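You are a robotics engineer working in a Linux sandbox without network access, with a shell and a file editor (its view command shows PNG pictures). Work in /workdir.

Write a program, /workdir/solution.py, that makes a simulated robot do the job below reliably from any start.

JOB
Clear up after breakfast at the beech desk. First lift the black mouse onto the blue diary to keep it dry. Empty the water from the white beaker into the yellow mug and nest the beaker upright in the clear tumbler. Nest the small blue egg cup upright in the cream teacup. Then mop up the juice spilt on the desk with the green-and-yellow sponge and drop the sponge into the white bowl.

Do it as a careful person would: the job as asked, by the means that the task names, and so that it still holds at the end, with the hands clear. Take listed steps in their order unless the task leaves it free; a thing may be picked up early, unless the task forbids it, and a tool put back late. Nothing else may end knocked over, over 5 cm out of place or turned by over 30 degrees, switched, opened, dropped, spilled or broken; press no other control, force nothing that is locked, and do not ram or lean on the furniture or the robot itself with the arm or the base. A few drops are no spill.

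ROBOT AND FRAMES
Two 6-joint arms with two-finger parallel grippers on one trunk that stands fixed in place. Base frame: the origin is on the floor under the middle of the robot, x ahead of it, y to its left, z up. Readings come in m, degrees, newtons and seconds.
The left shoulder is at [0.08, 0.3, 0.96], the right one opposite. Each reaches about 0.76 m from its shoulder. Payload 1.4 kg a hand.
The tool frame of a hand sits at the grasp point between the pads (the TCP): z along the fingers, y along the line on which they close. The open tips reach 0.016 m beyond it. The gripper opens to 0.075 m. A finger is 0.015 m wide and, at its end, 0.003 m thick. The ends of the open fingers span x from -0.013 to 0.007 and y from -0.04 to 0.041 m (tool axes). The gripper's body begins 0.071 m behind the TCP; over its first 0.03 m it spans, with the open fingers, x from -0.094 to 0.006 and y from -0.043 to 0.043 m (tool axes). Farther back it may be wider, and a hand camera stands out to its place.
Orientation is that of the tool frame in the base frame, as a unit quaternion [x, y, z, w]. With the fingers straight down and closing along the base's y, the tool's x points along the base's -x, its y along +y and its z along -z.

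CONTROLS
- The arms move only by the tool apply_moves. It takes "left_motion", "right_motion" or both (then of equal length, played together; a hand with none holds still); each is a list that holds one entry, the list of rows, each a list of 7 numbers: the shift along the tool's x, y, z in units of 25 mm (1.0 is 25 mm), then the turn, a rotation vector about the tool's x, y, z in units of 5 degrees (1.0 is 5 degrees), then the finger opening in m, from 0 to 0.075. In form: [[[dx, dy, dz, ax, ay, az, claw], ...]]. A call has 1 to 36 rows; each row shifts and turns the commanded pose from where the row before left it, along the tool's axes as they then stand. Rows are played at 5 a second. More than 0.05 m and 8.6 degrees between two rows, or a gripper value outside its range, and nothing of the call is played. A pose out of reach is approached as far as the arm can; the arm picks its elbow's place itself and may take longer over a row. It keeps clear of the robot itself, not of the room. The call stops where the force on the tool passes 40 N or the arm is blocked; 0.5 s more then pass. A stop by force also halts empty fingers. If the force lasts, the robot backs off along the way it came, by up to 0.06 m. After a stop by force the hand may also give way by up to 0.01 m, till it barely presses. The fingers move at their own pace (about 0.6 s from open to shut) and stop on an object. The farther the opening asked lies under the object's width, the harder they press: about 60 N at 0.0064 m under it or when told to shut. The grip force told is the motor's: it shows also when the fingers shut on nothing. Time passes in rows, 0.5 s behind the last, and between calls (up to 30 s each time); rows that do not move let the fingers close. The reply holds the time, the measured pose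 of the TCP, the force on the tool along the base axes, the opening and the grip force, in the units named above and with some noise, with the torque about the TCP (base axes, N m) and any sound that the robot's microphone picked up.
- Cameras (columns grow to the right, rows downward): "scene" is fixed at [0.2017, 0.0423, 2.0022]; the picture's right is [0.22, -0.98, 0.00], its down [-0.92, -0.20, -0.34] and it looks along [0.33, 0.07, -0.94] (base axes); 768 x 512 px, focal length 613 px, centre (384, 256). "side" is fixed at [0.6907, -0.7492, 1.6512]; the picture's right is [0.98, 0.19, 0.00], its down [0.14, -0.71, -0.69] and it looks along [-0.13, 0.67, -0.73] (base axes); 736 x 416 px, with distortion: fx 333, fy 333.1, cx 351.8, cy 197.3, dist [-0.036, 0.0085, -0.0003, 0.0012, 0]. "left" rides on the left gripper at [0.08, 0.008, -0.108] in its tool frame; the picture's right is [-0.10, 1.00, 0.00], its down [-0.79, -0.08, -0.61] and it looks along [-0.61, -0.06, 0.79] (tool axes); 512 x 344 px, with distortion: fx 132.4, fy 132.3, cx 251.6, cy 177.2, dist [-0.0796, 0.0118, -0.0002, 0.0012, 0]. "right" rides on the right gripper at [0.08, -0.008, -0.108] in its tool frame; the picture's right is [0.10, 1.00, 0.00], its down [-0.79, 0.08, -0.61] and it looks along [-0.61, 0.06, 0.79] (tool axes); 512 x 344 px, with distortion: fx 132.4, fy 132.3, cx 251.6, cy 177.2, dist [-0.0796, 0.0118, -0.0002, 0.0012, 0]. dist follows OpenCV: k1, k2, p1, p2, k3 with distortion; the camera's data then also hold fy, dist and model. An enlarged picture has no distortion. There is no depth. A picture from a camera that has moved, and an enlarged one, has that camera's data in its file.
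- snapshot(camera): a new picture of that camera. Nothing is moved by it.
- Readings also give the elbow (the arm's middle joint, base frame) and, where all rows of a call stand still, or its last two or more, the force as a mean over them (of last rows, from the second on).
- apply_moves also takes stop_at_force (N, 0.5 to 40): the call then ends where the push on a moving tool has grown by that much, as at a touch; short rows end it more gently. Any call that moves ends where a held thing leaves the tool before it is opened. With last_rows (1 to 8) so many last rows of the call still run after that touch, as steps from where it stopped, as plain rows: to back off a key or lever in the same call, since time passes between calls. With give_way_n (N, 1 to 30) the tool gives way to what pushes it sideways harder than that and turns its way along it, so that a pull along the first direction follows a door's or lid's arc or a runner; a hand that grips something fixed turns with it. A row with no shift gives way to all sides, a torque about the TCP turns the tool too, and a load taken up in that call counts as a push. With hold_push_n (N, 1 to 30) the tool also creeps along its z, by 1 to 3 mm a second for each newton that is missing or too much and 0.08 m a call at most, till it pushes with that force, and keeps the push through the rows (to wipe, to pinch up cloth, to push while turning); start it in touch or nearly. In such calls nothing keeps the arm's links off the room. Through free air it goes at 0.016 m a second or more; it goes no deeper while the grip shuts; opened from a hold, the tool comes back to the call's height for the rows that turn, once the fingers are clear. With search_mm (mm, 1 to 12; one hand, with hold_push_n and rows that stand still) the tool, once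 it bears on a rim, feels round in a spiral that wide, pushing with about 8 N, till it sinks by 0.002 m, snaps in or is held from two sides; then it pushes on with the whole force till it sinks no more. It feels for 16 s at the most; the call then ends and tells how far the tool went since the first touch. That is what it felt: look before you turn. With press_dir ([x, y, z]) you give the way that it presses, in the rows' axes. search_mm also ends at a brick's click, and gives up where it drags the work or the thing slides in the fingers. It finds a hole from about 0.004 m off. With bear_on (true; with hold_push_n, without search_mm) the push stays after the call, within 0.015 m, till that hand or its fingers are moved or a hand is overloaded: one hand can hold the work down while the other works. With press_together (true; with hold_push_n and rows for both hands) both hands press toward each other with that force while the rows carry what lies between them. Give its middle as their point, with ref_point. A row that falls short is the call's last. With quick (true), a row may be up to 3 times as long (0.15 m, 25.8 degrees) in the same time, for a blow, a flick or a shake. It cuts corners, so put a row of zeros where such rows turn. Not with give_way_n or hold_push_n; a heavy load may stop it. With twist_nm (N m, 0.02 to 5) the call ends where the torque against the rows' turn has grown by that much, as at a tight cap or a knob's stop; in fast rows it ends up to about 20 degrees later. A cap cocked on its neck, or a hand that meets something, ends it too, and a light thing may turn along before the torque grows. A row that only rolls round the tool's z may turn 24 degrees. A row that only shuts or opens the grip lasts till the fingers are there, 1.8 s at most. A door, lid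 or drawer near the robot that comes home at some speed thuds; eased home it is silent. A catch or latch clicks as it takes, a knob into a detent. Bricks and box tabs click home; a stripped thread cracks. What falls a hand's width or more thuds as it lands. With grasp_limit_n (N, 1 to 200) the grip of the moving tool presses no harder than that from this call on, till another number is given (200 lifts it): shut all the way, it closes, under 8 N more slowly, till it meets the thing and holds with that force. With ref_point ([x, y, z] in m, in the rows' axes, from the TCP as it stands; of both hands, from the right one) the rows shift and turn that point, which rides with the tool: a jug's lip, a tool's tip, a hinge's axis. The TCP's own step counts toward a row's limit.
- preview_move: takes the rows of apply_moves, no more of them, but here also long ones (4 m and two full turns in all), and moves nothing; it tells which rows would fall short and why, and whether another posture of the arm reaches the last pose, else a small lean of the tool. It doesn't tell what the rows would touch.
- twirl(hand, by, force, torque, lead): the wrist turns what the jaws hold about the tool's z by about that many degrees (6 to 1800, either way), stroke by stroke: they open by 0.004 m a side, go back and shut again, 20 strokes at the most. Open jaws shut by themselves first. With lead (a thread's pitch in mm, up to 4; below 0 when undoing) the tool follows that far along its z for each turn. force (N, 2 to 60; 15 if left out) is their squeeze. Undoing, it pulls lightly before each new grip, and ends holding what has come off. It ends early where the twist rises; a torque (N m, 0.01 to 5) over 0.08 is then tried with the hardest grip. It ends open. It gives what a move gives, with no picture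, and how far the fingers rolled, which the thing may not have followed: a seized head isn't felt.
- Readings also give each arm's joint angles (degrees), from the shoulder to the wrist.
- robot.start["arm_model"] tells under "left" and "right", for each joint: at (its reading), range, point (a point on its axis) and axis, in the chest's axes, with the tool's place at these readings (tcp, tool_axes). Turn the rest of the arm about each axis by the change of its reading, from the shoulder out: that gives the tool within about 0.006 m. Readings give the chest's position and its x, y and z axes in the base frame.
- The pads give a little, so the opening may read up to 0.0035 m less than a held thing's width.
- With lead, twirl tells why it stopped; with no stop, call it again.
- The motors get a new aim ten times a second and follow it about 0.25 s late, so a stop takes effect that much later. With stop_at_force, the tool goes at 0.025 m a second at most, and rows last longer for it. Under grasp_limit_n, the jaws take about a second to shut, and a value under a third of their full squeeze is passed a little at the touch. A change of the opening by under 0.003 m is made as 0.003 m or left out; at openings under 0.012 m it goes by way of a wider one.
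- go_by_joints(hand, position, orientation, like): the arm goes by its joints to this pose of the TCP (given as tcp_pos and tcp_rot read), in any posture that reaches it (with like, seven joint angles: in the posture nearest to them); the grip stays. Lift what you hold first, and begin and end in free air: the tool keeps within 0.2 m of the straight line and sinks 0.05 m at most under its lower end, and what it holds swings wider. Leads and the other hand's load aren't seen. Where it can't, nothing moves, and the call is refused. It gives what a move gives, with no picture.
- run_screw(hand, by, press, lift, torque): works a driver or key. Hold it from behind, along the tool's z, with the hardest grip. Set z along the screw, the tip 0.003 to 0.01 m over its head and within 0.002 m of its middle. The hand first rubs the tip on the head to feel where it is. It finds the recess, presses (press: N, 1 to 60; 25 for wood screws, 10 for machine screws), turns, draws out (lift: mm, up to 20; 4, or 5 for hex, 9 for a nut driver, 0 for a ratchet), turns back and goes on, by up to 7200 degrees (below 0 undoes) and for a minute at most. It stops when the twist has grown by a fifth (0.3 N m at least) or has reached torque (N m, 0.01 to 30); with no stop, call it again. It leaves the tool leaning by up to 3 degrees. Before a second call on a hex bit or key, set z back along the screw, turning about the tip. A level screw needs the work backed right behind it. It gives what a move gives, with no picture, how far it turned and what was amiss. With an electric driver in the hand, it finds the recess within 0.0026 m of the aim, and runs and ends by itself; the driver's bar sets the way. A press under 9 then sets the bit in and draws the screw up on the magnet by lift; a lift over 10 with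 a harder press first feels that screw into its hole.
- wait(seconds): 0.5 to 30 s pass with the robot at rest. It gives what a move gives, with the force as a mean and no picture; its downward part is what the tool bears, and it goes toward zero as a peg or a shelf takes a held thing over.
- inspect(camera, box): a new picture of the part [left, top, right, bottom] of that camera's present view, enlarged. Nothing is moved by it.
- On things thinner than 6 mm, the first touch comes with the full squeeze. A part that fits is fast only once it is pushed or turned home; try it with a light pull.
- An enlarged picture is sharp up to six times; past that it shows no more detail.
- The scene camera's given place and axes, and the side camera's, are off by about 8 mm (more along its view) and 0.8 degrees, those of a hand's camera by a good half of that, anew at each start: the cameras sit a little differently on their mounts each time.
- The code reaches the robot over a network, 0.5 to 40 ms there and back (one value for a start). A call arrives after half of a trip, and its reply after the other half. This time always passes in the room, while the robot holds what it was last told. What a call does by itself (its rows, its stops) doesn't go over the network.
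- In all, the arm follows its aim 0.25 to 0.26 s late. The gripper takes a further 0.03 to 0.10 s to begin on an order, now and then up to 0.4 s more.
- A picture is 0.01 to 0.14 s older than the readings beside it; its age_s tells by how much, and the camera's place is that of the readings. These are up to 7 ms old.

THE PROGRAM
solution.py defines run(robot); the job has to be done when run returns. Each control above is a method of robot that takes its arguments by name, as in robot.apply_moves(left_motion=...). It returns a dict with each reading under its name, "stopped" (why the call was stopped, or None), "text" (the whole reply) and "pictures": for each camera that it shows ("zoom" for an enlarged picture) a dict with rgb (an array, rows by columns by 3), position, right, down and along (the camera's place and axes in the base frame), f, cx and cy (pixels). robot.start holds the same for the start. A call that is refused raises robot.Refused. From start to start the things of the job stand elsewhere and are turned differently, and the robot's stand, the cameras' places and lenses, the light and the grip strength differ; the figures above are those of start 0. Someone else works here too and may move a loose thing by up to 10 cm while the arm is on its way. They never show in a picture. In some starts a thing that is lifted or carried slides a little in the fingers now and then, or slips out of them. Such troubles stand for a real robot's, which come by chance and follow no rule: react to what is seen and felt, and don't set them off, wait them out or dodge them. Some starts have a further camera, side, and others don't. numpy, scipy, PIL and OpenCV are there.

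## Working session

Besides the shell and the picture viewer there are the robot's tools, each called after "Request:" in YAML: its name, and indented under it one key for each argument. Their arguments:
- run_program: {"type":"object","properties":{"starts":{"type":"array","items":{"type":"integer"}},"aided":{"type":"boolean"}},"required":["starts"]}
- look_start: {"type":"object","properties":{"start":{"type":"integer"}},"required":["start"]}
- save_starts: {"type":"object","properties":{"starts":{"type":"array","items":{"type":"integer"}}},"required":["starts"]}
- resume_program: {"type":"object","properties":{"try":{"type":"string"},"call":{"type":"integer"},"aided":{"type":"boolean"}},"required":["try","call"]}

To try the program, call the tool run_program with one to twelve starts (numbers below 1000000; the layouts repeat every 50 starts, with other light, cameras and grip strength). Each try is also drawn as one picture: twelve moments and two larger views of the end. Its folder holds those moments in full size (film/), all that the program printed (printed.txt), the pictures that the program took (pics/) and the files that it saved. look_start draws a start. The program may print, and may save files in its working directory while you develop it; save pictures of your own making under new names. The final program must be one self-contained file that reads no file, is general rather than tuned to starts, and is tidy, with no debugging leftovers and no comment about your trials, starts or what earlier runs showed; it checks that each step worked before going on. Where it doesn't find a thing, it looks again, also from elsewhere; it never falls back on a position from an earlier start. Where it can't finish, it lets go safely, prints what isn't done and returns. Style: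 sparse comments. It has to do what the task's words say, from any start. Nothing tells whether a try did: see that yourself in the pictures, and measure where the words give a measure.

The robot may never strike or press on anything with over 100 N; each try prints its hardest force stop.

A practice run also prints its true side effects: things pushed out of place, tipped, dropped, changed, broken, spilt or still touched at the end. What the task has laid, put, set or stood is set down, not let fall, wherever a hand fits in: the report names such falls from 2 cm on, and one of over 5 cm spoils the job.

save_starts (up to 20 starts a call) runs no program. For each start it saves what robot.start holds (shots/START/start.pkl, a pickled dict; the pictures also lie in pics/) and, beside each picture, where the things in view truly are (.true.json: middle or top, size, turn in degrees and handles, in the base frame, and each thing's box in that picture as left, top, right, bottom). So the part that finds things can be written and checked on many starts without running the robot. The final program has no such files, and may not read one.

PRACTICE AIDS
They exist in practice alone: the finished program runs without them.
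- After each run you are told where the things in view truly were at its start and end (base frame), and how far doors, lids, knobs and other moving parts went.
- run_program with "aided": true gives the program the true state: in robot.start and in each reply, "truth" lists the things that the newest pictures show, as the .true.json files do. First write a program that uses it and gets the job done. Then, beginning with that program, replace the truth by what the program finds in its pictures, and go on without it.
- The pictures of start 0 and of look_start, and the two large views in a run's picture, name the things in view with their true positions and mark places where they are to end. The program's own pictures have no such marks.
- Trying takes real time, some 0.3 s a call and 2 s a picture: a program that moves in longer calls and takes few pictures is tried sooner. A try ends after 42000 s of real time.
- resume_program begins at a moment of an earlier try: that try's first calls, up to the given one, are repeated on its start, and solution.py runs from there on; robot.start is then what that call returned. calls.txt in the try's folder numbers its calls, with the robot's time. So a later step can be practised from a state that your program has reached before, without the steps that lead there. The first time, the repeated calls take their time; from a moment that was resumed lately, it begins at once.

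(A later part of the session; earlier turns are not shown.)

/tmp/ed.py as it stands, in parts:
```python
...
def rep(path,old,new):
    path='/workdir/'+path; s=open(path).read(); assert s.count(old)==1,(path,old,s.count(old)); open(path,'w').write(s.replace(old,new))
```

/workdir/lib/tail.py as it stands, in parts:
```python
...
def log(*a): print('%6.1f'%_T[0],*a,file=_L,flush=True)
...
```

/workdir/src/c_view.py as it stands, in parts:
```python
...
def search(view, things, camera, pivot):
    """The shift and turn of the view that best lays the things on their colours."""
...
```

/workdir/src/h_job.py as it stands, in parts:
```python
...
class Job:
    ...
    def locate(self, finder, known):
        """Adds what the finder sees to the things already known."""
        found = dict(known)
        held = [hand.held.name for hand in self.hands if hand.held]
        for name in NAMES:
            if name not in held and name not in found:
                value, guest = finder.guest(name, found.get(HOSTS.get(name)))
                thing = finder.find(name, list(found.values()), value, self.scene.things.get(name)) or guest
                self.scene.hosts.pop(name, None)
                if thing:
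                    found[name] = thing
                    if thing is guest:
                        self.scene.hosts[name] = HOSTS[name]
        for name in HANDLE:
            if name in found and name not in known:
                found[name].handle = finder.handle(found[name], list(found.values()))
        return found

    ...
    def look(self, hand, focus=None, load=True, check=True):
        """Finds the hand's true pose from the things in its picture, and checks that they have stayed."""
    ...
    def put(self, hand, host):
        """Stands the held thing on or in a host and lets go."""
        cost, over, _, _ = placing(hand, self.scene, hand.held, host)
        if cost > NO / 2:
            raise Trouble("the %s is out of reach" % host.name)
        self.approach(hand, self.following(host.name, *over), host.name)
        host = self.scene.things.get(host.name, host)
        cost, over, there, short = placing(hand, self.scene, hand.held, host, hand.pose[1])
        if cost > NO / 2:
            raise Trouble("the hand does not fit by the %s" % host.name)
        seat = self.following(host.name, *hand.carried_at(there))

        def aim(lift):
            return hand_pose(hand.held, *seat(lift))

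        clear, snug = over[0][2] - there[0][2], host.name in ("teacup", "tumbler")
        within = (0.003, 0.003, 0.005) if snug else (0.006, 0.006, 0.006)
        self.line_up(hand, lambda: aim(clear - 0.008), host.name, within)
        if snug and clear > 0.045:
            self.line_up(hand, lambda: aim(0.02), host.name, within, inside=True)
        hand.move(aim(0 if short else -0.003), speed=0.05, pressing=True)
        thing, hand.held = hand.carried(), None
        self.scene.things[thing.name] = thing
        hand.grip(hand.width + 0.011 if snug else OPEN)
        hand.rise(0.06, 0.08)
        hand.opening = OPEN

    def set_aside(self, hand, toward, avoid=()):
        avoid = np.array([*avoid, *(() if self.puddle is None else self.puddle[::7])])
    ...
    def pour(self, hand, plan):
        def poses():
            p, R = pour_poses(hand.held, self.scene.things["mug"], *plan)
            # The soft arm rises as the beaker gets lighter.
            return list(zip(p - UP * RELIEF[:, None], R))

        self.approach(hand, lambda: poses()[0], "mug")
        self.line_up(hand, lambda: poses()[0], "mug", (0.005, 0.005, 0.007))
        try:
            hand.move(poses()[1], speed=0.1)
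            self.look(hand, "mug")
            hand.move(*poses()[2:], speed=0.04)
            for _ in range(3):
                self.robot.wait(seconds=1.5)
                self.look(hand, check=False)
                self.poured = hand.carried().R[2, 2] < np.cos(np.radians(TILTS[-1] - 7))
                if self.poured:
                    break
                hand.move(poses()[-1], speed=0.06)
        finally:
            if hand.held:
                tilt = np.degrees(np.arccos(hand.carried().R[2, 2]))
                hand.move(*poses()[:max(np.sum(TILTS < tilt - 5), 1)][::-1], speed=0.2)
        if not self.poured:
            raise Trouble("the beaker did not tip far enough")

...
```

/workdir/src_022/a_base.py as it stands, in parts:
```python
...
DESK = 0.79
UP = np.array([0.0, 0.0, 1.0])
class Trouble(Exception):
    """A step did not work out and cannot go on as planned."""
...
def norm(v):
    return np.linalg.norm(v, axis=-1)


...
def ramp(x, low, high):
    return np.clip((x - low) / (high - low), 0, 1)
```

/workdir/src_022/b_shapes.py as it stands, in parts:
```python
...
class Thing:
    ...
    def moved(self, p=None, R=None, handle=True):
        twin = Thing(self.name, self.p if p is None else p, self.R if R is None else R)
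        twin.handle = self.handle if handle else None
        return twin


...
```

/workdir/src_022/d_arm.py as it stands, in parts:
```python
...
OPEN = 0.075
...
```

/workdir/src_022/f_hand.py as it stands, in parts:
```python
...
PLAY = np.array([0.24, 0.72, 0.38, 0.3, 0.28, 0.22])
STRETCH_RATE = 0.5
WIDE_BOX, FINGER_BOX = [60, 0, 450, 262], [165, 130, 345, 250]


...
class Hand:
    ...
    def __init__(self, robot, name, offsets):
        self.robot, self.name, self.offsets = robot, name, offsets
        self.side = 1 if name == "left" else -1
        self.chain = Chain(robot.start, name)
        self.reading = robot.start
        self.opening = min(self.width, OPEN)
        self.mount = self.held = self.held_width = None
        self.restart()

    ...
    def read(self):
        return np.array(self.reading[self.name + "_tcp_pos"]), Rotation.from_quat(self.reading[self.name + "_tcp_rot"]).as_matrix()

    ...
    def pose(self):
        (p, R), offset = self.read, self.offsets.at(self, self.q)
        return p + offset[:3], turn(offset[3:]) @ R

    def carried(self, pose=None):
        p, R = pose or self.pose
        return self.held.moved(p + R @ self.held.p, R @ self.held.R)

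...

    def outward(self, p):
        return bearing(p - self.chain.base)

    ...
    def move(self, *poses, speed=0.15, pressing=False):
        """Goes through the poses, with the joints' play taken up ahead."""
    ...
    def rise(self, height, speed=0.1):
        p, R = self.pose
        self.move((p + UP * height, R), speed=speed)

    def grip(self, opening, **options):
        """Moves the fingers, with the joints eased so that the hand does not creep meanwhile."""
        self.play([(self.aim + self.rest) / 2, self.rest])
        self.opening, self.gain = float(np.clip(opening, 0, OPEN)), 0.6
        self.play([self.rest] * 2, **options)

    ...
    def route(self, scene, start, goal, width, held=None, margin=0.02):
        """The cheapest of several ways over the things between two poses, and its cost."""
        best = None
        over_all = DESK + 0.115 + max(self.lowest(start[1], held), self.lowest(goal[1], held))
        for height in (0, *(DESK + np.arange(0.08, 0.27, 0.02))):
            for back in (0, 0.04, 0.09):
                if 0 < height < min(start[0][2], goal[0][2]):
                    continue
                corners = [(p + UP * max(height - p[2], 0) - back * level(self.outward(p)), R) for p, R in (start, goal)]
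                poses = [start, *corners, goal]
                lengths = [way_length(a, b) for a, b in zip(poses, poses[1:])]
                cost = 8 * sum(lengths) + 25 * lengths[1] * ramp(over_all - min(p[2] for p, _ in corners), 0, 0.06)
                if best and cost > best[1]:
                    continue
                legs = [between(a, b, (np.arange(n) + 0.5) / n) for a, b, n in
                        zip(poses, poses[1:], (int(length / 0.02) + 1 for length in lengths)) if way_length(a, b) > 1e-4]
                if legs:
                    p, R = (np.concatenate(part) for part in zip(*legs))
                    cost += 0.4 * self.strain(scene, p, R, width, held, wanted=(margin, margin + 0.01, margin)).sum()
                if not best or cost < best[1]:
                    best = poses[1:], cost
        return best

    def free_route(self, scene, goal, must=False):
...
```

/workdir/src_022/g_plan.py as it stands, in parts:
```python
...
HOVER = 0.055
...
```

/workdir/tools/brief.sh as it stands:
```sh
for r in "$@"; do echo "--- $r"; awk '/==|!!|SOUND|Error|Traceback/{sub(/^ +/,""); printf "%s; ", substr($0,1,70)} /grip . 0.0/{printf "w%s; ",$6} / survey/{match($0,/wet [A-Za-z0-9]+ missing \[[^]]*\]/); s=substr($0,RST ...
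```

View /workdir/view/a.png

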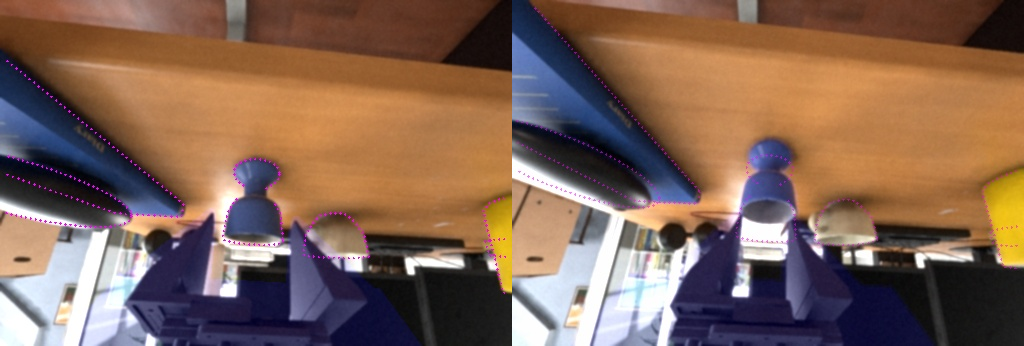

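```bash
cd /workdir && cat > tools/slides.py <<'E'
import re,sys,glob,numpy as np
for d in sys.argv[1:]:
    try: L=open(d+'/log.txt').read().splitlines()
    except: continue
    name=None; last=None; w0=None; stage=''
    for l in L:
        m=re.search(r'== (\w+) (\w+) ?(.*)',l)
        if m:
            stage=m.group(1)
            if stage=='grasp': name=m.group(3).strip(); last=None
        m=re.search(r'grip \w 0.0 -> ([\d.]+)',l)
        if m: w0=float(m.group(1))
        m=re.search(r'held\[([^\]]*)\]\[([^\]]*)\] w([\d.]+)',l)
        if m:
            p=np.array(m.group(1).split(),float); r=np.array(m.group(2).split(),float); w=float(m.group(3))
            first=last is None
            dp=0 if first else np.linalg.norm(p-last)
            if dp>4 or np.linalg.norm(r)>5 or (w0-w>1.0 and name!='sponge'):
                print(d[5:],l[:6],name,stage,'first' if first else '',p,'dp %.1f'%dp,r,'w %.1f->%.1f'%(w0,w))
                w0=w
            last=p
        if 'left the tool' in l or 'slipped' in l: print(d[5:],l[:6],name,stage,'OUT')
E
python3 tools/slides.py runs/01[1-9]_* runs/02*_*
```

```text
011_start12  210.1 sponge wipe  [ 2.8 -0.8 37.3] dp 4.2 [0.7 4.4 0.5] w 30.0->27.3
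011_start9  114.5 beaker put  [-2.5 -0.3 79. ] dp 4.2 [-0.1  0.1  0.2] w 62.0->61.4
015_start1   85.8 mouse put  [ 5.1  1.4 27.9] dp 5.8 [3.2 8.4 0.5] w 64.8->64.8
015_start2 1280.8 sponge wipe  [-0.8 -0.5 19.4] dp 12.9 [-0.9 10.6 -2.5] w 33.2->30.4
015_start2 1314.2 sponge put  [ 5.7 -1.6 31.5] dp 14.2 [-0.3 -9.1  0.4] w 30.4->30.4
015_start4   96.4 beaker put  [-2.9 -0.3 74.5] dp 4.6 [-0.2 -4.5  0.2] w 61.9->61.3
015_start4  125.5 egg cup grasp OUT
015_start4  153.2 egg cup put  [ 6.2  0.6 49.5] dp 5.0 [-0.6 -3.7 -0.1] w 46.9->46.9
015_start7   38.3 mouse put  [-3.5 -0.8 31.3] dp 7.2 [ 2.8 10.4 -0.4] w 64.7->63.8
015_start7   42.6 mouse put  [ 1.5  0.3 27.8] dp 6.9 [ 0.5 -4.6 -2. ] w 63.8->63.6
016_start1   61.1 mouse put  [-4.8 -1.  30.6] dp 7.8 [-4.9  7.2 -1.1] w 65.1->65.1
016_start10   61.6 mouse put  [-1.7 -0.2 29.3] dp 6.0 [-3.8  6.2  0.6] w 64.0->64.0
016_start10   65.7 mouse put  [ 5.1  0.6 27.7] dp 6.4 [ 3.7  0.5 -2. ] w 64.0->64.0
016_start23   97.1 mouse put  [-0.5  0.2 25.9] dp 4.2 [ 0.  -0.1 -0. ] w 65.3->65.3
016_start39   79.1 mouse put  [-2.6 -1.6 33.3] dp 8.8 [-2.1 12.6 -0.2] w 64.2->64.2
016_start9   64.5 mouse put  [ 0.2  0.3 34.2] dp 5.3 [-3.   7.5 -0.1] w 64.9->64.9
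017_start1   67.3 mouse put  [-3.5  0.3 35.1] dp 5.2 [-2.6  9.2 -0.8] w 64.9->64.9
017_start1   71.9 mouse put  [-8.4 -0.7 33.2] dp 5.5 [-0.7 -1.9 -1.5] w 64.9->64.9
017_start10   97.5 beaker put OUT
017_start10  160.4 beaker put  [-8.8 -0.1 83.6] dp 0.5 [ 0.1 -0.1 -0.3] w 63.2->61.7
017_start2  106.5 mouse put  [ 0.2  0.  29.5] dp 4.5 [ 0.   0.2 -0.1] w 64.4->64.4
017_start2  110.1 mouse put  [-7.5  1.3 30.4] dp 7.0 [-0.9  7.9  0.3] w 64.4->64.4
017_start2  269.4 sponge wipe  [-1.3 -0.7 21.7] dp 12.7 [-1.3 11.3 -4. ] w 33.2->29.2
017_start2  303.9 sponge put  [ 3.  -0.2 35. ] dp 14.8 [  0.5 -10.   -0.2] w 29.2->29.2
017_start23  112.3 mouse put  [-11.3   0.5  24.7] dp 10.9 [0.9 3.7 0. ] w 65.0->65.0
017_start23  142.3 beaker pour OUT
017_start4   81.0 beaker pour  [-8.8  0.4 79. ] dp 4.5 [ 1.  -1.9 -0.2] w 62.1->61.9
017_start7   44.3 mouse put  [-5.1 -0.8 32.4] dp 10.2 [-0.6 12.1  0.8] w 65.0->65.0
017_start7   46.7 mouse put  [-2.5 -0.5 28.6] dp 4.6 [ 0.1 -6.8  0. ] w 65.0->65.0
017_start7  104.0 beaker put  [-7.2 -0.4 83.9] dp 0.4 [ 0.   0.1 -0. ] w 62.7->61.6
017_start7  199.4 sponge grasp first [-9.6 -1.  29.9] dp 0.0 [-2.2  4.5 -1.8] w 38.1->37.8
018_start10  104.7 beaker pour  [-18.2  -0.1  82.4] dp 10.2 [-0.7 -0.3  0.4] w 61.6->61.6
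018_start31   63.9 beaker pour  [-12.8  -0.4  80.3] dp 6.4 [-0.8  5.4 -0.4] w 62.8->62.8
018_start31   87.7 beaker pour  [-7.5 -0.5 79.8] dp 4.5 [-0.2 -2.4  0.4] w 62.8->62.4
018_start39   44.0 beaker pour OUT
018_start39   65.6 beaker grasp OUT
018_start39   74.8 beaker grasp OUT
018_start39  103.9 beaker pour  [-3.3 -0.  86.1] dp 4.7 [ 0.1  3.3 -0.4] w 63.4->63.4
018_start7   69.8 beaker pour  [-9.1 -1.  79.8] dp 0.5 [ 0.   0.2 -0.1] w 62.7->61.3
019_start23   58.6 None   [ 2.  -1.7 82.5] dp 7.0 [ 0.   0.8 -0.3] w 62.1->62.1
019_start23   75.0 None   [-5.  -1.1 80.4] dp 7.3 [ 0.1  0.4 -0.2] w 62.1->62.1
019_start23   93.2 None   [ 3.1 -1.9 83. ] dp 8.5 [-0.   1.2 -0.2] w 61.8->61.8
019_start23  109.2 None   [-5.7 -1.7 81.2] dp 9.0 [ 0.1  0.8 -0.2] w 62.1->62.1
019_start23  126.4 None  OUT
019_start23  167.8 None   [ 2.4 -2.5 82.4] dp 8.5 [ 0.1  0.4 -1. ] w 62.1->62.1
019_start23  185.1 None   [-5.8 -1.4 82. ] dp 8.3 [ 0.2  0.6 -0.4] w 63.0->63.0
019_start23  201.5 None   [ 2.5 -1.3 81.1] dp 8.3 [-0.   0.4  0. ] w 62.4->62.4
019_start23  217.3 None   [-5.5 -1.1 81.4] dp 8.0 [0.  0.3 0.2] w 62.7->62.7
019_start23  233.5 None   [ 2.6 -1.8 82.9] dp 8.3 [ 0.   0.6 -0.3] w 62.1->62.1
019_start31   59.8 None   [ 1.8  0.7 79. ] dp 7.7 [ 0.   0.3 -0.1] w 62.4->62.4
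019_start31   77.7 None   [-6.   0.5 83.6] dp 9.1 [-0.4  2.3 -0.2] w 62.8->62.8
019_start31   94.0 None   [ 3.2  0.5 82.2] dp 9.3 [ 0.   0.8 -0.1] w 61.9->61.9
019_start31  113.1 None   [-3.4  0.6 83.2] dp 6.7 [ 0.  -0.1 -0.1] w 63.0->63.0
019_start31  131.2 None   [ 2.4  0.7 82. ] dp 5.9 [ 0.   0.4 -0.2] w 62.4->62.4
019_start31  147.9 None   [-10.9   0.   85. ] dp 13.7 [-0.3  5.4 -0.9] w 63.0->63.0
019_start31  166.0 None   [ 0.2  1.3 85.4] dp 11.2 [0.1 2.5 0.3] w 62.4->62.4
019_start31  183.7 None   [-4.2  1.3 82.3] dp 5.4 [-0.1  1.2  0.4] w 63.0->63.0
019_start31  200.0 None   [ 1.   0.3 80.2] dp 5.7 [ 0.   0.5 -0.1] w 62.6->62.6
019_start31  217.3 None   [-5.2  0.7 83. ] dp 6.8 [-0.1  1.   0.2] w 62.8->62.8
019_start31  233.3 None   [ 1.3  0.5 79.4] dp 7.4 [-0.   0.4  0.1] w 62.4->62.4
019_start39   62.9 None   [ 0.8 -0.5 84.4] dp 6.4 [ 0.   0.4 -0. ] w 62.7->62.7
019_start39   80.0 None   [-5.9 -0.2 79.1] dp 8.5 [-0.1  0.7  0. ] w 62.7->62.7
019_start39  100.9 None   [ 1.9  0.  86. ] dp 10.4 [-0.1  0.1  0.2] w 62.5->62.5
019_start39  119.4 None   [-7.6 -1.2 84.5] dp 9.7 [ 0.1 -1.2 -0.2] w 63.1->63.1
019_start39  138.2 None   [-0.2 -0.2 81.9] dp 7.9 [-0.  -2.6  0. ] w 62.9->62.9
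019_start39  155.1 None   [-4.8 -1.1 86.4] dp 6.5 [ 0.2 -1.7 -0.3] w 62.5->62.5
019_start39  173.4 None   [ 0.1 -0.  85.3] dp 5.1 [ 0.1 -1.7 -0.3] w 62.7->62.7
019_start39  192.5 None   [-9.5  0.2 83.6] dp 9.8 [-0.2 -1.8  0.2] w 62.9->62.9
019_start39  210.0 None   [-3.  -0.1 83.5] dp 6.5 [-0.2 -4.2  0.3] w 62.9->62.9
019_start39  225.8 None   [-10.3   0.1  85.4] dp 7.5 [-0.1 -2.8  0.2] w 62.0->62.0
019_start39  247.0 None   [ 0.2 -0.6 87. ] dp 10.6 [ 0.2 -0.9 -0.5] w 62.5->61.8
019_start4   62.1 None   [ 1.3  0.7 80. ] dp 8.7 [ 0.  -1.8  0. ] w 61.9->61.9
019_start4   78.8 None   [-4.   0.4 85.5] dp 7.6 [ 0.  -0.2 -0.1] w 61.6->61.6
019_start4   95.5 None   [ 1.8  1.3 81.7] dp 7.0 [-0.1  0.3  0.6] w 61.8->61.8
019_start4  110.7 None   [-3.8  0.7 82.6] dp 5.7 [ 0.1 -0.2 -0.5] w 62.2->62.2
019_start4  127.2 None   [ 1.4  1.1 82.6] dp 5.2 [-0.   0.4  0.2] w 62.1->62.1
019_start4  146.6 None   [-2.8  0.8 85.5] dp 5.1 [-0.   0.4  0.1] w 62.1->62.1
019_start4  164.8 None   [ 2.5  0.6 80.3] dp 7.4 [-0.   0.3  0.2] w 61.9->61.9
019_start4  180.0 None   [-3.6  0.2 82.5] dp 6.5 [ 0.1 -0.2 -0.3] w 62.7->62.7
019_start4  196.5 None   [ 2.1  1.2 77.1] dp 7.9 [0.  0.1 0.1] w 62.2->62.2
019_start4  213.5 None   [-6.5  0.6 77.9] dp 8.7 [ 0.   0.2 -0.1] w 62.8->62.8
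019_start4  229.6 None   [ 3.   0.2 79.1] dp 9.6 [-0.  -0.  -0.1] w 62.1->62.1
019_start7   79.4 None   [-5.4  0.7 80.7] dp 8.2 [-0.1  0.3  0.1] w 61.6->61.6
019_start7  102.1 None   [ 2.8  1.2 84. ] dp 8.9 [ 0.2  2.  -0.6] w 61.6->61.6
019_start7  123.9 None   [-7.3  0.4 82.6] dp 10.2 [ 0.1 -1.  -0.4] w 61.9->61.9
019_start7  152.6 None   [-1.9 -0.1 81.6] dp 5.5 [ 0.2 -4.8 -0.5] w 61.9->61.9
019_start7  182.4 None   [-5.1  1.2 84.1] dp 4.3 [ 0.3  1.1 -0.5] w 61.6->61.6
019_start7  237.8 None   [-15.5   0.7  85.2] dp 8.6 [-1.4 -1.6 -1.6] w 61.9->61.9
019_start7  267.0 None   [-11.1  -0.3  83.3] dp 4.9 [ 0.4 -1.8 -0.4] w 61.9->61.9
019_start89   73.1 None   [ 1.3  0.9 85.5] dp 7.4 [-0.2 -0.   0.6] w 63.0->63.0
019_start89   96.8 None   [-5.3  1.3 88.9] dp 7.4 [-0.5  0.7  1. ] w 62.7->62.7
019_start89  118.8 None   [ 2.1  0.6 86.1] dp 7.9 [-0.2  0.   0.5] w 62.6->62.6
019_start89  143.3 None   [-4.6  1.  88.6] dp 7.2 [-0.2  0.1  0.4] w 62.9->62.9
019_start89  165.3 None   [ 2.6  0.5 87.5] dp 7.3 [-0.1 -0.5  0.3] w 62.9->62.9
019_start89  187.5 None   [-2.5  0.1 90.1] dp 5.7 [-0.1 -0.1  0.1] w 62.7->62.7
019_start89  209.1 None   [ 4.2  2.8 88.8] dp 7.3 [-0.5  0.2  1.7] w 62.5->62.5
019_start89  231.3 None   [-3.   0.4 90.6] dp 7.8 [-0.2 -0.4  0.5] w 63.0->63.0
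019_start89  250.1 None   [ 0.2  2.1 85.9] dp 5.9 [-0.5  0.5  1.4] w 62.7->62.7
019_start89  271.5 None   [-4.5  2.  87.4] dp 4.9 [-0.6  0.5  1.3] w 62.6->62.6
019_start89  293.8 None   [ 1.7  1.3 85.5] dp 6.5 [-0.2  0.7  0.5] w 62.1->62.1
020_start0  212.3 sponge wipe  [ 0.1 -0.2 34.9] dp 6.9 [-0.2  1.5 -0.7] w 35.1->32.0
020_start15   63.0 mouse put  [-0.4  0.4 31.3] dp 7.4 [-3.7  6.7 -0.6] w 64.4->64.4
020_start15  131.3 beaker put  [-9.  -0.4 77.9] dp 1.4 [-0.1  0.4  0.2] w 62.6->61.2
020_start15  163.8 egg cup put  [ 3.5  1.1 50.1] dp 4.7 [-0.  -0.4 -0.1] w 47.2->47.2
020_start15  222.7 sponge wipe  [-0.8 -0.2 33.1] dp 4.9 [-0.9  1.3  2.7] w 35.6->34.2
020_start18  210.0 sponge grasp first [-2.4 -0.9 39.4] dp 0.0 [0.1 4.2 2.8] w 36.8->33.7
020_start22   59.2 mouse put  [ 4.8  0.1 30. ] dp 5.3 [ 0.2  3.9 -0.6] w 64.8->64.8
020_start24   42.9 mouse put  [-7.4 -0.3 32.6] dp 12.5 [ 1.4 10.3  0.5] w 65.1->65.1
020_start24   45.0 mouse put  [-3.2 -0.2 28.7] dp 5.7 [-0.8 -4.6  0.2] w 65.1->65.1
021_start58  134.5 egg cup grasp first [-2.1 -0.6 69.2] dp 0.0 [ 1.6  1.2 -3.6] w 48.3->47.1
021_start66  186.4 sponge wipe  [-0.8 -0.2 34.7] dp 7.5 [-1.2 -0.4 -0.3] w 34.1->28.8
021_start69   75.9 beaker pour  [-7.  -0.3 77.1] dp 6.7 [ 0.   0.7 -0.1] w 62.4->61.6
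021_start69  175.1 sponge wipe  [ 0.3  0.4 34.1] dp 5.5 [-0.6 -0.4  1.5] w 33.5->31.6
021_start71   76.1 beaker pour  [-7.   0.8 79.5] dp 5.0 [ 0.1 -1.2 -0.2] w 62.0->61.6
021_start75  168.4 beaker put  [-7.9  0.5 79.7] dp 1.2 [ 0.1  0.9 -0.3] w 63.1->61.4
021_start75  247.1 sponge wipe  [ 1.2  1.6 33.9] dp 5.5 [-0.7  2.6  1. ] w 34.3->31.2
022_start128   74.2 beaker pour  [-10.9  -0.5  78. ] dp 5.7 [-0.  -1.  -0.1] w 62.5->61.6
022_start129   43.9 mouse put  [-7.9 -0.3 34.7] dp 13.7 [ 1.2 11.9  1.1] w 65.0->65.0
022_start129   46.2 mouse put  [-4.4 -0.1 30. ] dp 5.9 [-1.2 -5.1 -0.2] w 65.0->65.0
022_start130  215.3 sponge wipe  [-1.7  0.2 36.6] dp 9.2 [-0.8  9.9 -0.2] w 37.6->34.8
022_start131   62.9 mouse put  [ 1.5  0.8 29. ] dp 7.1 [-3.8  7.9 -0.5] w 64.5->64.5
022_start131   67.3 mouse put  [ 8.   1.6 29.6] dp 6.9 [-0.5  3.6 -3.3] w 64.5->64.5
022_start131  126.8 beaker put  [-4.3 -0.8 76.5] dp 5.6 [ 0.4 -1.1 -1.1] w 62.9->61.1
022_start131  157.6 egg cup put  [ 3.   0.7 50. ] dp 4.8 [-0.2 -0.   0.1] w 48.1->47.8
022_start132   71.1 beaker pour OUT
022_start132  119.3 beaker pour  [-8.8 -0.  83.5] dp 1.0 [ 0.1 -0.  -0.2] w 62.7->61.6
022_start132  128.5 beaker put  [-9.1 -0.3 78.7] dp 4.8 [-0.1 -0.   0.1] w 61.6->61.2
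022_start134   41.4 mouse put  [-5.7 -1.9 34.8] dp 10.3 [-1.5 11.1  1.9] w 64.2->64.2
022_start134   43.7 mouse put  [-3.1 -1.7 31. ] dp 4.6 [-0.7 -6.1  0.3] w 64.2->64.2
023_start31   71.7 sponge wipe  [ 0.6 -0.3 32.8] dp 5.4 [ 0.6  0.9 -0.3] w 35.7->33.0
023_start33   49.2 sponge wipe  [-0.5 -0.1 36. ] dp 7.3 [-0.6  2.5  2.1] w 35.2->31.8
024_start38  174.5 sponge grasp first [-4.4  0.4 35.5] dp 0.0 [1.4 5.  0.2] w 34.4->31.8
024_start59  131.7 beaker put  [-8.   0.5 87.3] dp 1.2 [ 0.2  0.3 -0.3] w 62.8->61.7
024_start59  201.6 sponge wipe  [ 1.8 -0.2 30. ] dp 5.2 [-1.   4.3  1.4] w 40.9->37.4
024_start62   74.9 beaker pour OUT
024_start86   97.3 beaker pour  [-8.5  0.8 83.5] dp 0.6 [ 0.1  0.3 -0.2] w 63.2->62.1
025_start0  210.0 sponge strokes  [-0.4 -0.1 31.5] dp 4.3 [-0.4 -0.7 -0.1] w 37.7->34.8
025_start10   59.4 mouse grasp first [11.2 -1.4 24.8] dp 0.0 [ 0.5  6.2 -1.1] w 64.6->64.6
025_start10   63.2 mouse put  [ 3.5 -0.2 23.2] dp 8.0 [ 0.4 -0.  -0.1] w 64.6->64.6
025_start10   90.8 beaker grasp first [-4.7 -0.1 78.3] dp 0.0 [ 0.2  5.3 -0.8] w 62.6->62.6
025_start10   98.2 beaker put  [-7.7 -1.2 80.8] dp 4.1 [-0.2 -3.6  0.7] w 62.6->62.6
025_start10  152.2 beaker pour  [-6.1  1.3 84.5] dp 0.8 [ 0.1  0.1 -0.3] w 62.8->61.6
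025_start131   63.3 mouse put  [ 4.1  1.1 30.4] dp 7.4 [-3.7  8.8 -0.4] w 64.5->64.5
025_start131   93.7 beaker pour OUT
025_start131  282.5 sponge put  [ 2.3 -0.7 36.1] dp 3.2 [-0.6  6.8 -1.5] w 35.9->31.7
025_start62   82.2 beaker pour  [-6.7  0.6 88.9] dp 4.6 [ 0.1 -0.8  0.4] w 63.2->63.2
025_start62  134.7 egg cup grasp first [ 2.  -0.6 76.5] dp 0.0 [ 0.2 -7.  -0. ] w 47.2->44.5
025_start62  138.5 egg cup put OUT
025_start62  274.7 sponge strokes  [-1.  -1.4 28.6] dp 4.1 [-1.3  0.9  1. ] w 41.3->39.0
```

```bash
cd /workdir && sh tools/brief.sh runs/025_start{10,134,61,0,66,71,131} | cut -c1-330; python3 tools/ends.py runs/025_start*
```

```text
--- runs/025_start10
[s001 wet 877]
22.1 nudge right mouse; [s007 wet 877]
42.2 grasp right mouse; w64.6; 59.4 put right diary; [s017 wet 877]
75.5 grasp left beaker; w62.6; 90.8 set_aside left ; 90.8 put left spot; [s026 wet 877]
111.1 grasp right beaker; w62.8; 125.6 pour right ; 156.3 put right tumbler; [s039 wet 877]
172.9 grasp right egg cup; w47.8; 188.3 put right teacup; [s049 wet 877]
208.7 nudge left sponge; [s053 wet 877]
231.8 grasp left sponge; w37.0; 249.5 mop left ; 249.5 wipe left ; 249.5 strokes 877 [596.6 253.5] 2; [s062 wet 0 missing ['sponge']]
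284.2 put left bowl; [s066 wet 0]
--- runs/025_start134
[s001 wet 869]
23.2 grasp right mouse; w64.2; 36.2 put right diary; [s012 wet 869]
51.7 grasp left beaker; w61.9; 67.5 pour left ; 99.1 put left tumbler; [s026 wet 845]
114.7 grasp right egg cup; w48.3; 131.3 put right teacup; [s036 wet 845]
150.0 grasp left sponge; w36.9; 167.4 mop left ; 167.4 wipe left ; 167.4 strokes 845 [587.8 329. ] 2; [s045 wet 0 missing ['sponge']]
201.5 wipe left ; 201.5 strokes 19 [546.8 -75.2] 1; [s048 wet 0 missing ['sponge']]
226.6 wipe left ; 226.6 strokes 19 [761.5  47.1] 0; [s049 wet 0 missing ['sponge']]
226.6 put left bowl; [s052 wet 0]
--- runs/025_start61
[s001 wet 869]
23.3 nudge right mouse; [s007 wet 853]
42.9 grasp right mouse; w64.8; 58.6 put right diary; [s016 wet 853]
74.6 grasp left beaker; w62.6; 91.0 pour left ; 123.0 put left tumbler; [s029 wet 845]
139.2 grasp right egg cup; 145.1 !! Trouble the egg cup is not where it was; [s032 wet 845]
147.8 grasp right egg cup; w47.9; 162.3 put right teacup; [s041 wet 845]
178.5 nudge left sponge; [s045 wet 845]
200.7 grasp left sponge; w40.0; 218.6 mop left ; 218.6 wipe left ; 218.6 strokes 845 [522.2 270.5] 2; [s054 wet 0 missing ['sponge']]
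255.7 wipe left ; 255.7 strokes 13 [ 502.2 -121.8] 1; [s057 wet 0 missing ['sponge']]
280.1 put left bowl; [s061 wet 0]
--- runs/025_start0
[s001 wet 941]
23.0 grasp right mouse; w64.0; 36.0 put right diary; [s012 wet 901]
52.3 grasp left beaker; w62.4; 67.2 pour left ; 99.2 put left tumbler; [s025 wet 901]
116.3 grasp right egg cup; w48.1; 130.9 put right teacup; [s035 wet 901]
149.0 nudge left sponge; [s039 wet 901]
173.0 grasp left sponge; w37.7; 190.7 mop left ; 190.7 wipe left ; 190.7 strokes 901 [574.4 323.7] 2; [s048 wet 0 missing ['sponge']]
223.8 put left bowl; [s052 wet 0]
--- runs/025_start66
[s001 wet 829]
23.5 grasp right mouse; w64.0; 36.9 put right diary; [s012 wet 805]
53.2 grasp left beaker; w63.4; 71.0 pour left ; 103.3 put left tumbler; [s026 wet 861]
119.1 grasp right egg cup; w48.2; 133.9 put right teacup; [s036 wet 853]
151.7 grasp left sponge; w37.0; 169.5 mop left ; 169.5 wipe left ; 169.5 strokes 853 [530.7 278.2] 2; [s045 wet 0 missing ['sponge']]
203.2 wipe left ; 203.2 strokes 23 [544.8  19.2] 0; [s046 wet 0 missing ['sponge']]
203.2 wipe left ; 203.2 strokes 19 [531.8  25.4] 0; [s047 wet 0 missing ['sponge']]
203.2 put left bowl; [s051 wet 0]
--- runs/025_start71
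[s001 wet 805]
23.6 grasp right mouse; w64.3; 36.2 put right diary; [s012 wet 845]
52.4 grasp left beaker; 59.6 !! Trouble the tumbler is not where it was; [s014 wet 845]
62.5 grasp left beaker; w62.9; 78.2 pour left ; 109.4 put left tumbler; [s027 wet 845]
125.5 grasp right egg cup; w47.2; 139.8 put right teacup; [s037 wet 845]
157.3 grasp left sponge; w38.6; 175.1 mop left ; 175.1 wipe left ; 175.1 strokes 845 [521.1 314.3] 3; [s049 wet 0 missing ['sponge']]
219.5 wipe left ; 219.5 strokes 15 [663.2 167. ] 1; [s052 wet 0 missing ['sponge']]
246.3 put left bowl; [s056 wet 0]
--- runs/025_start131
[s001 wet 941]
23.1 nudge right mouse; [s007 wet 941]
43.5 grasp right mouse; w64.5; 59.9 put right diary; [s016 wet 941]
75.6 grasp left beaker; w62.7; 90.9 pour left ; 93.7 !! Trouble the left hand was stopped: stopped in row 6 (left hand; [s022 wet 861]
99.7 grasp left beaker; w61.9; 114.5 pour left ; 140.9 put left tumbler; [s035 wet 861]
157.3 grasp right egg cup; w48.1; 172.9 put right teacup; [s045 wet 861]
192.1 nudge left sponge; [s049 wet 861]
216.3 grasp left sponge; w35.9; 233.7 mop left ; 233.7 wipe left ; 233.7 strokes 861 [568.5 314. ] 2; [s058 wet 0 missing ['sponge']]
267.4 wipe left ; 267.4 strokes 8 [ 686.6 -120.4] 0; [s059 wet 0 missing ['sponge']]
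267.4 wipe left ; 267.4 strokes 8 [ 686.6 -120.4] 0; [s060 wet 0 missing ['sponge']]
267.4 put left bowl; [s064 wet 0]Traceback (most recent call last):
  File "/workdir/tools/ends.py", line 23, in <module>
    close=[v for s in S[-3:] for vs in [V(s)] for v in vs if v.f>vs[0].f*5.8][-1]; close.raw=cv2.GaussianBlur(close.raw,(0,0),1.2)
          ~~~~~~~~~~~~~~~~~~~~~~~~~~~~~~~~~~~~~~~~~~~~~~~~~~~~~~~~~~~~~~~~~~~^^^^
IndexError: list index out of range
```

```bash
cd /workdir && cp -r src src_025 && ls tools lib exp && cat lib/dev.py | head -60 && cat tools/ends.py && sed -n 40,66p src/g_plan.py
```

```text
exp:
e1.py
e2.py
e3.py
e4.py
e5.py
e6.py
e7.py
e8.py
e9.py
pour_t.py

lib:
__pycache__
closeup.py
dev.py
ed.py
kin.py
surv.py
tail.py
truth.py

tools:
after.py
ba.py
brief.sh
cache_surveys.py
ends.py
holds.py
margins.py
margins2.py
mont.py
nudges.py
plan_all.py
plan_pour.py
playdata.py
relocate.py
slides.py
surveys.py
import glob,sys,pickle,types
sys.path.insert(0,'/workdir/tools')
def source(): return ''.join(open(f).read() for f in sorted(glob.glob('/workdir/src/*.py')))
open('/tmp/built_%d.py'%__import__('os').getpid(),'w').write(source())
exec(compile(source(),'/tmp/built_%d.py'%__import__('os').getpid(),'exec'))
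from mont import mont
np.set_printoptions(precision=3,suppress=True,linewidth=200)
TN={'computer mouse':'mouse','tape water cup':'beaker','cereal bowl':'bowl'}
def true_things(lst):
    out={}
    for t in lst:
        n=TN.get(t['name'],t['name'])
        if n not in PIECES: continue
        c=np.array(t['centre']); yaw=t.get('yaw',0)
        if n=='mouse': yaw+=90
        if n in('mug','teacup'): c=c-level(float(yaw))*{'mug':0.019,'teacup':0.0128}[n]
        if n=='diary': yaw=yaw+2
        if n=='sponge':
            k=np.array(t['corners']); e=max([k[1]-k[0],k[2]-k[1]],key=lambda v:np.hypot(*v[:2])); yaw=bearing(e); c=k.mean(0)
        out[n]=Thing(n,[c[0],c[1],t['foot_top_z'][0] if 'foot_top_z' in t else DESK],about(2,yaw))
        if 'handles' in t: out[n].handle=bearing(np.array(t['handles'][0])-c)
    return out
def start_truth(s):
    import json
    out={}
    for c in ['right','left','side','scene']:
        try: out.update(true_things(json.load(open(f'/workdir/shots/{s}/pics/000_{c}.true.json'))['things']))
        except FileNotFoundError: pass
    return out
def draw(view,things,scale=1,img=None,col=(255,0,255)):
    if img is None: img=cv2.resize(np.clip(view.rgb*1.2,0,255).astype(np.uint8)[...,::-1],None,fx=scale,fy=scale,interpolation=cv2.INTER_CUBIC)
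    for t in things:
        P,n=outline(view,t)
        for u in view.project(P):
            if view.within(u): cv2.circle(img,tuple(np.round(((u+.5)*scale-.5)*4).astype(int)),3,col,-1,shift=2)
    return img
def fake(s):
    "scene + hands from a saved start (truth for things, start snapshot for clutter)"
    st=pickle.load(open(f'/workdir/shots/{s}/start.pkl','rb')); T=start_truth(s)
    sc=Scene(); sc.things=T; v=plan_view([View(st['pictures']['scene'])]); F=Finder(v)
    found=[t for t in (F.find(n,[],0,None) for n in ('mug','teacup','mouse','beaker','sponge')) if t and norm(t.p-T[t.name].p)<0.05]
    v.p=v.p+np.median([T[t.name].p-t.p for t in found],0)
    sc.view=v; sc.edge=F.front_edge(); sc.clutter=F.clutter([t.moved() for t in T.values()],(sc.edge[0]+[0.19,0,0],sc.edge[1]))
    O=Offsets(); rb=types.SimpleNamespace(start=st)
    return sc,Hand(rb,'left',O),Hand(rb,'right',O)
def hpb(R):
    h=np.degrees(np.arctan2(-R[0,1],R[1,1])); L=about(2,-h)@R@DOWN; return h,np.degrees(np.arctan2(-L[0,2],L[0,0])),np.degrees(np.arcsin(R[2,1]))
"end state of runs from their pics/ folder (works for plain builds): plan view of the last survey + first/last crop of the puddle"
import sys,json,glob,os; sys.path.insert(0,'/workdir/lib')
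from dev import *
def load(j):
    d=json.load(open(j)); d['rgb']=cv2.imread(j[:-4]+'png')[...,::-1]; return d
def surveys(run):
    out=[]
    for j in sorted(glob.glob(run+'/pics/*.json'),key=lambda f:int(os.path.basename(f).split('_')[0])):
        if 'true' in j or os.path.basename(j).startswith('000'): continue
        d=json.load(open(j))
        if j.endswith('_scene.json'): out.append([j])
        elif j.endswith('_zoom.json') and out and d['position'][2]>1.8 and d['along'][2]<-.85: out[-1].append(j)
    return out
def enh(im):
    m=np.median(im.reshape(-1,3),0); return np.clip(128+np.log((im+4)/(m+4))*420,0,255).astype(np.uint8)[...,::-1].copy()
rows=[]
start=lambda run:json.load(open(run+'/pics/000_scene.json'))
for run in sys.argv[1:]:
    S=surveys(run); cam=start(run); full=lambda j:{**cam,**load(j)}
    V=lambda s:[View(full(j)) for j in s]
    tiles=lambda vs:[v for v in vs if v.f<vs[0].f*3.2]
    a=plan_view(tiles(V(S[0]))); b=plan_view(tiles(V(S[-1])))
    close=[v for s in S[-3:] for vs in [V(s)] for v in vs if v.f>vs[0].f*5.8][-1]; close.raw=cv2.GaussianBlur(close.raw,(0,0),1.2)
    c=close.on_plane(close.size/2,DESK); u=np.round(a.project(c)).astype(int); h=100; cut=lambda v:np.pad(v.raw,((h,h),(h,h),(0,0)))[u[1]:u[1]+2*h,u[0]:u[0]+2*h]
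    top=cv2.resize(np.clip(b.raw[150:450,130:1480]*1.35,0,255).astype(np.uint8)[...,::-1],(900,200),interpolation=cv2.INTER_AREA)
    im=np.hstack([top,enh(cut(a)),enh(cut(plan_view([close]))),enh(cut(b))]); cv2.putText(im,run[5:],(3,15),0,0.55,(0,255,255),2); rows.append(im)
cv2.imwrite('view/a.png',np.vstack(rows))


def centred(hand, thing, p, R):
    """Shifts poses along the closing line till both open fingers keep as far from the thing, and tells how far."""
    balls, fingers = hand_points(OPEN, hand.side)
    gaps = gap(thing, p[:, None] + balls[:fingers, :3] @ R.swapaxes(1, 2)) - balls[:fingers, 3]
    first, second = gaps.reshape(len(p), 2, -1).min(2).T
    return p + unit(R[:, :, 1] * [1, 1, 0]) * (first - second)[:, None] / 2, (first + second) / 2


def grips(hand, scene, thing):
    """Ways to take a thing from above, the easiest of each lean: cost, place of the TCP, tool axes."""
    if thing.name in CUPS:
        pitch, bank, heading = grid(np.arange(5, 76, 5.0), [0.0], hand.outward(thing.p) + np.arange(-84, 85, 7))
        cost = 0.5 * ((heading - hand.outward(thing.p)) / 60) ** 2
    else:
        pitch, bank, flip, skew = grid(np.arange(-20, 66, 5.0), np.arange(-10, 11, 5.0), [0, 180], np.arange(-8, 9, 4))
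        heading = thing.yaw + flip + skew
        cost = 2 * (bank / 10) ** 2 + (skew / 8) ** 2
    R = tool(heading, pitch, bank)
    p = thing.p + UP * (tip_drop(R) + TIP_HEIGHT[thing.name] - 0.003 * ramp(np.abs(bank), 0, 10))[:, None]
    if thing.name == "beaker":
        # Held by the fingers' ends, it pours past them.
        p -= level(heading) * 0.007 * ramp(pitch, 20, 50)[:, None]
    elif thing.name not in CUPS:
        p, room = centred(hand, thing, p, R)
        cost += 5 * ramp(room, 0.005, 0.003) ** 2 + NO * (room < 0.003)
```

```bash
cd /workdir && cat > tools/slid2.py <<'E'
import re,sys,glob,numpy as np
res={}
for d in sys.argv[1:]:
    try: L=open(d+'/log.txt').read().splitlines()
    except: continue
    name=None; z=None; z0=None; k=0
    for l in L:
        m=re.search(r'== grasp (\w+) ?(.*)',l)
        if m: name=m.group(2).strip()
        m=re.search(r'move \w \d+ \[([^\]]*)\] \[([^\]]*)\] err \[([^\]]*)\]',l)
        if m: z=float(m.group(1).split()[2])+float(m.group(3).split()[2])
        m=re.search(r'look\d+ \w d\[([^\]]*)\]',l)
        if m and z: z+=float(m.group(1).split()[2])
        if re.search(r'grip \w 0.0 -> ([\d.]+)',l): z0=z-790; k=0
        m=re.search(r'held\[([^\]]*)\]',l)
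        if m and name: res.setdefault((name,k==0),[]).append((round(float(m.group(1).split()[2])-z0,1),d[5:],l[:6])); k+=1
for k,v in sorted(res.items()):
    a=np.array([x[0] for x in v]); print(k,len(a),np.percentile(a,[1,10,50,90,99]).round(1),sorted(v)[-4:])
E
python3 tools/slid2.py runs/02[0-5]_*
```

```text
('beaker', False) 336 [-8.1 -3.9  0.4  3.   5.7] [(5.7, '025_start62', ' 108.0'), (5.7, '025_start62', ' 110.3'), (6.0, '025_start62', '  82.2'), (7.1, '025_start62', '  98.0')]
('beaker', True) 44 [-2.8 -0.5  0.4  2.1  3.7] [(2.3, '024_start62', '  98.2'), (3.2, '020_start18', '  86.8'), (3.4, '025_start66', '  71.0'), (3.9, '024_start59', '  94.0')]
('egg cup', False) 159 [-3.6 -2.  -0.4  1.  17.3] [(17.2, '021_start58', ' 140.3'), (17.3, '021_start58', ' 138.4'), (17.3, '021_start58', ' 141.6'), (17.3, '021_start58', ' 143.7')]
('egg cup', True) 40 [-1.5 -0.5  0.5  1.4 21.9] [(1.5, '021_start66', ' 144.0'), (10.0, '024_start59', ' 160.2'), (17.9, '021_start58', ' 134.5'), (24.5, '025_start62', ' 134.7')]
('mouse', False) 124 [-3.6 -1.5 -0.   6.4  8.6] [(7.4, '022_start129', '  46.2'), (7.5, '022_start134', '  41.4'), (8.9, '020_start24', '  42.9'), (12.1, '022_start129', '  43.9')]
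('mouse', True) 40 [-2.2 -1.  -0.4  1.1  2.8] [(1.1, '022_start129', '  36.9'), (1.7, '021_start75', '  40.0'), (2.4, '020_start22', '  55.5'), (3.1, '025_start0', '  36.0')]
('sponge', False) 357 [ 0.7  4.8  6.9 10.3 13.7] [(13.8, '023_start33', ' 113.3'), (13.8, '023_start33', ' 115.5'), (13.9, '023_start33', '  94.7'), (13.9, '023_start33', ' 148.9')]
('sponge', True) 48 [0.6 3.3 4.8 8.9 9.3] [(9.0, '022_start132', ' 216.7'), (9.1, '022_start129', ' 175.8'), (9.1, '023_start26', '  69.6'), (9.4, '022_start133', ' 187.6')]
```

```bash
cd /workdir && export OMP_NUM_THREADS=1 && python3 - <<'E'
import sys; sys.path.insert(0,'/workdir/lib')
from ed import *
rep('src/f_hand.py','''wanted=(margin, margin + 0.01, margin)).sum()
''','''wanted=(margin, margin + 0.01, margin)).sum()
                    if held:
                        # A load is kept over the desk.
                        cost += ramp((p + R @ held.p - scene.edge[0]) @ scene.edge[1], 0.035, -0.005).sum()
''')
rep('src/f_hand.py','''        self.mount = self.held = self.held_width = None
''','''        self.mount = self.held = self.held_width = self.first_held = None
''')
rep('src/f_hand.py','''    def outward(self, p):
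''','''    def has_slid(self):
        """Whether the held thing has slid so far toward the fingertips that the hold is unsafe."""
        first, now = (held.p @ held.R[:, 2] for held in (self.first_held, self.held))
        return first - now > SAFE_SLIDE[self.held.name]

    def outward(self, p):
''')
rep('src/f_hand.py','''STRETCH_RATE = 0.5
''','''STRETCH_RATE = 0.5
SAFE_SLIDE = {"mouse": 0.014, "beaker": 0.011, "egg cup": 0.011, "sponge": 0.018}
''')
rep('src/h_job.py','''        self.scene.hosts.pop(name, None)
        hand.rise(0.03, 0.06)
        self.look(hand)
''','''        hand.first_held = hand.held.moved()
        self.scene.hosts.pop(name, None)
        hand.rise(HOVER - 0.005, 0.06)
        self.look(hand, check=False)
        if hand.has_slid():
            p, R = hand.pose
            hand.move((p - UP * max(hand.carried().p[2] - DESK + 0.002, 0), R), speed=0.04, pressing=True)
            self.release(hand, OPEN)
            raise Trouble("the %s slid in the fingers" % name)

    def release(self, hand, opening):
        thing, hand.held = hand.carried(), None
        self.scene.things[thing.name] = thing
        hand.grip(opening)
        hand.rise(0.06, 0.08)
        hand.opening = OPEN
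''')
rep('src/h_job.py','''        thing, hand.held = hand.carried(), None
        self.scene.things[thing.name] = thing
        hand.grip(hand.width + 0.011 if snug else OPEN)
        hand.rise(0.06, 0.08)
        hand.opening = OPEN

    def set_aside''','''        self.release(hand, hand.width + 0.011 if snug else OPEN)

    def set_aside''')
rep('src/h_job.py','''"mug", (0.005, 0.005, 0.007))
''','''"mug", (0.005, 0.005, 0.007))
        if hand.has_slid():
            self.set_aside(hand, hand.pose[0])
            raise Trouble("the beaker slid in the fingers")
''')
E
cat tools/plan_all.py; grep -n "def moved" -A8 src/b_shapes.py
```

```text
import sys; sys.path.insert(0,'/workdir/lib'); from dev import *
import time
for s in map(int,sys.argv[1:]):
    sc,L,Rr=fake(s); T=sc.things; line=''; t0=time.time()
    job=Job.__new__(Job); job.poured=False; job.worst_pour=12; job.hands=[L,Rr]
    for n,host in HOSTS.items():
        def desc(sc):
            c,g,nu,H=job.easiest(sc,n,job.effort); txt='%s %4.1f'%(H.name[0],c)
            if g and g[0] is not None:
                txt+=' p%2.0f b%.0f'%hpb(g[1])[1:]
                if n=='beaker': pc,pl=pouring(H,sc.without(n),in_hand(T[n],*g),T['mug']); txt+=' pour%.1f lip%.0f'%(pc,(pl or (0,999))[1])
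            if nu:
                ps=nu[1]; R=ps[0][1]; txt+=' N o%.0f p%.0f tw%3.0f d%2.0f'%(nu[0]*1000,np.degrees(np.arccos(-R[2,2])),wrap(hpb(ps[-1][1])[0]-hpb(R)[0]) if n=='sponge' else 10*(len(ps)-3),norm((ps[-1][0]-ps[0][0])[:2])*1000)
                if n=='mouse': txt+=' h%.0f roll%.0f out%.0f'%(bearing(R[:,2])-H.outward(T[n].p),np.degrees(turn_of(tool(bearing(R[:,2]),np.degrees(np.arccos(-R[2,2]))).T@R)[2]),1000*(ps[0][0]-T[n].p)@level(H.outward(T[n].p)))
            return c,txt
        c,txt=desc(sc)
        if c>10 and n=='mouse': txt+=' [no egg: %s]'%desc(sc.without('egg cup'))[1]
        if c>7.5 or 'tw' in txt: line+=' | %s %s'%(n[:3],txt)
        T[n]=T[n].moved(T[host].p+UP*FLOOR[host],T[host].R)
    if line: print(s,line,'%.0fs'%(time.time()-t0),flush=True)
82:    def moved(self, p=None, R=None, handle=True):
83-        twin = Thing(self.name, self.p if p is None else p, self.R if R is None else R)
84-        twin.handle = self.handle if handle else None
85-        return twin
86-
87-
88-def outside(*excess):
89-    """Distance from a block, given how far a point lies beyond each pair of its faces."""
90-    excess = np.stack(np.broadcast_arrays(*excess))
```

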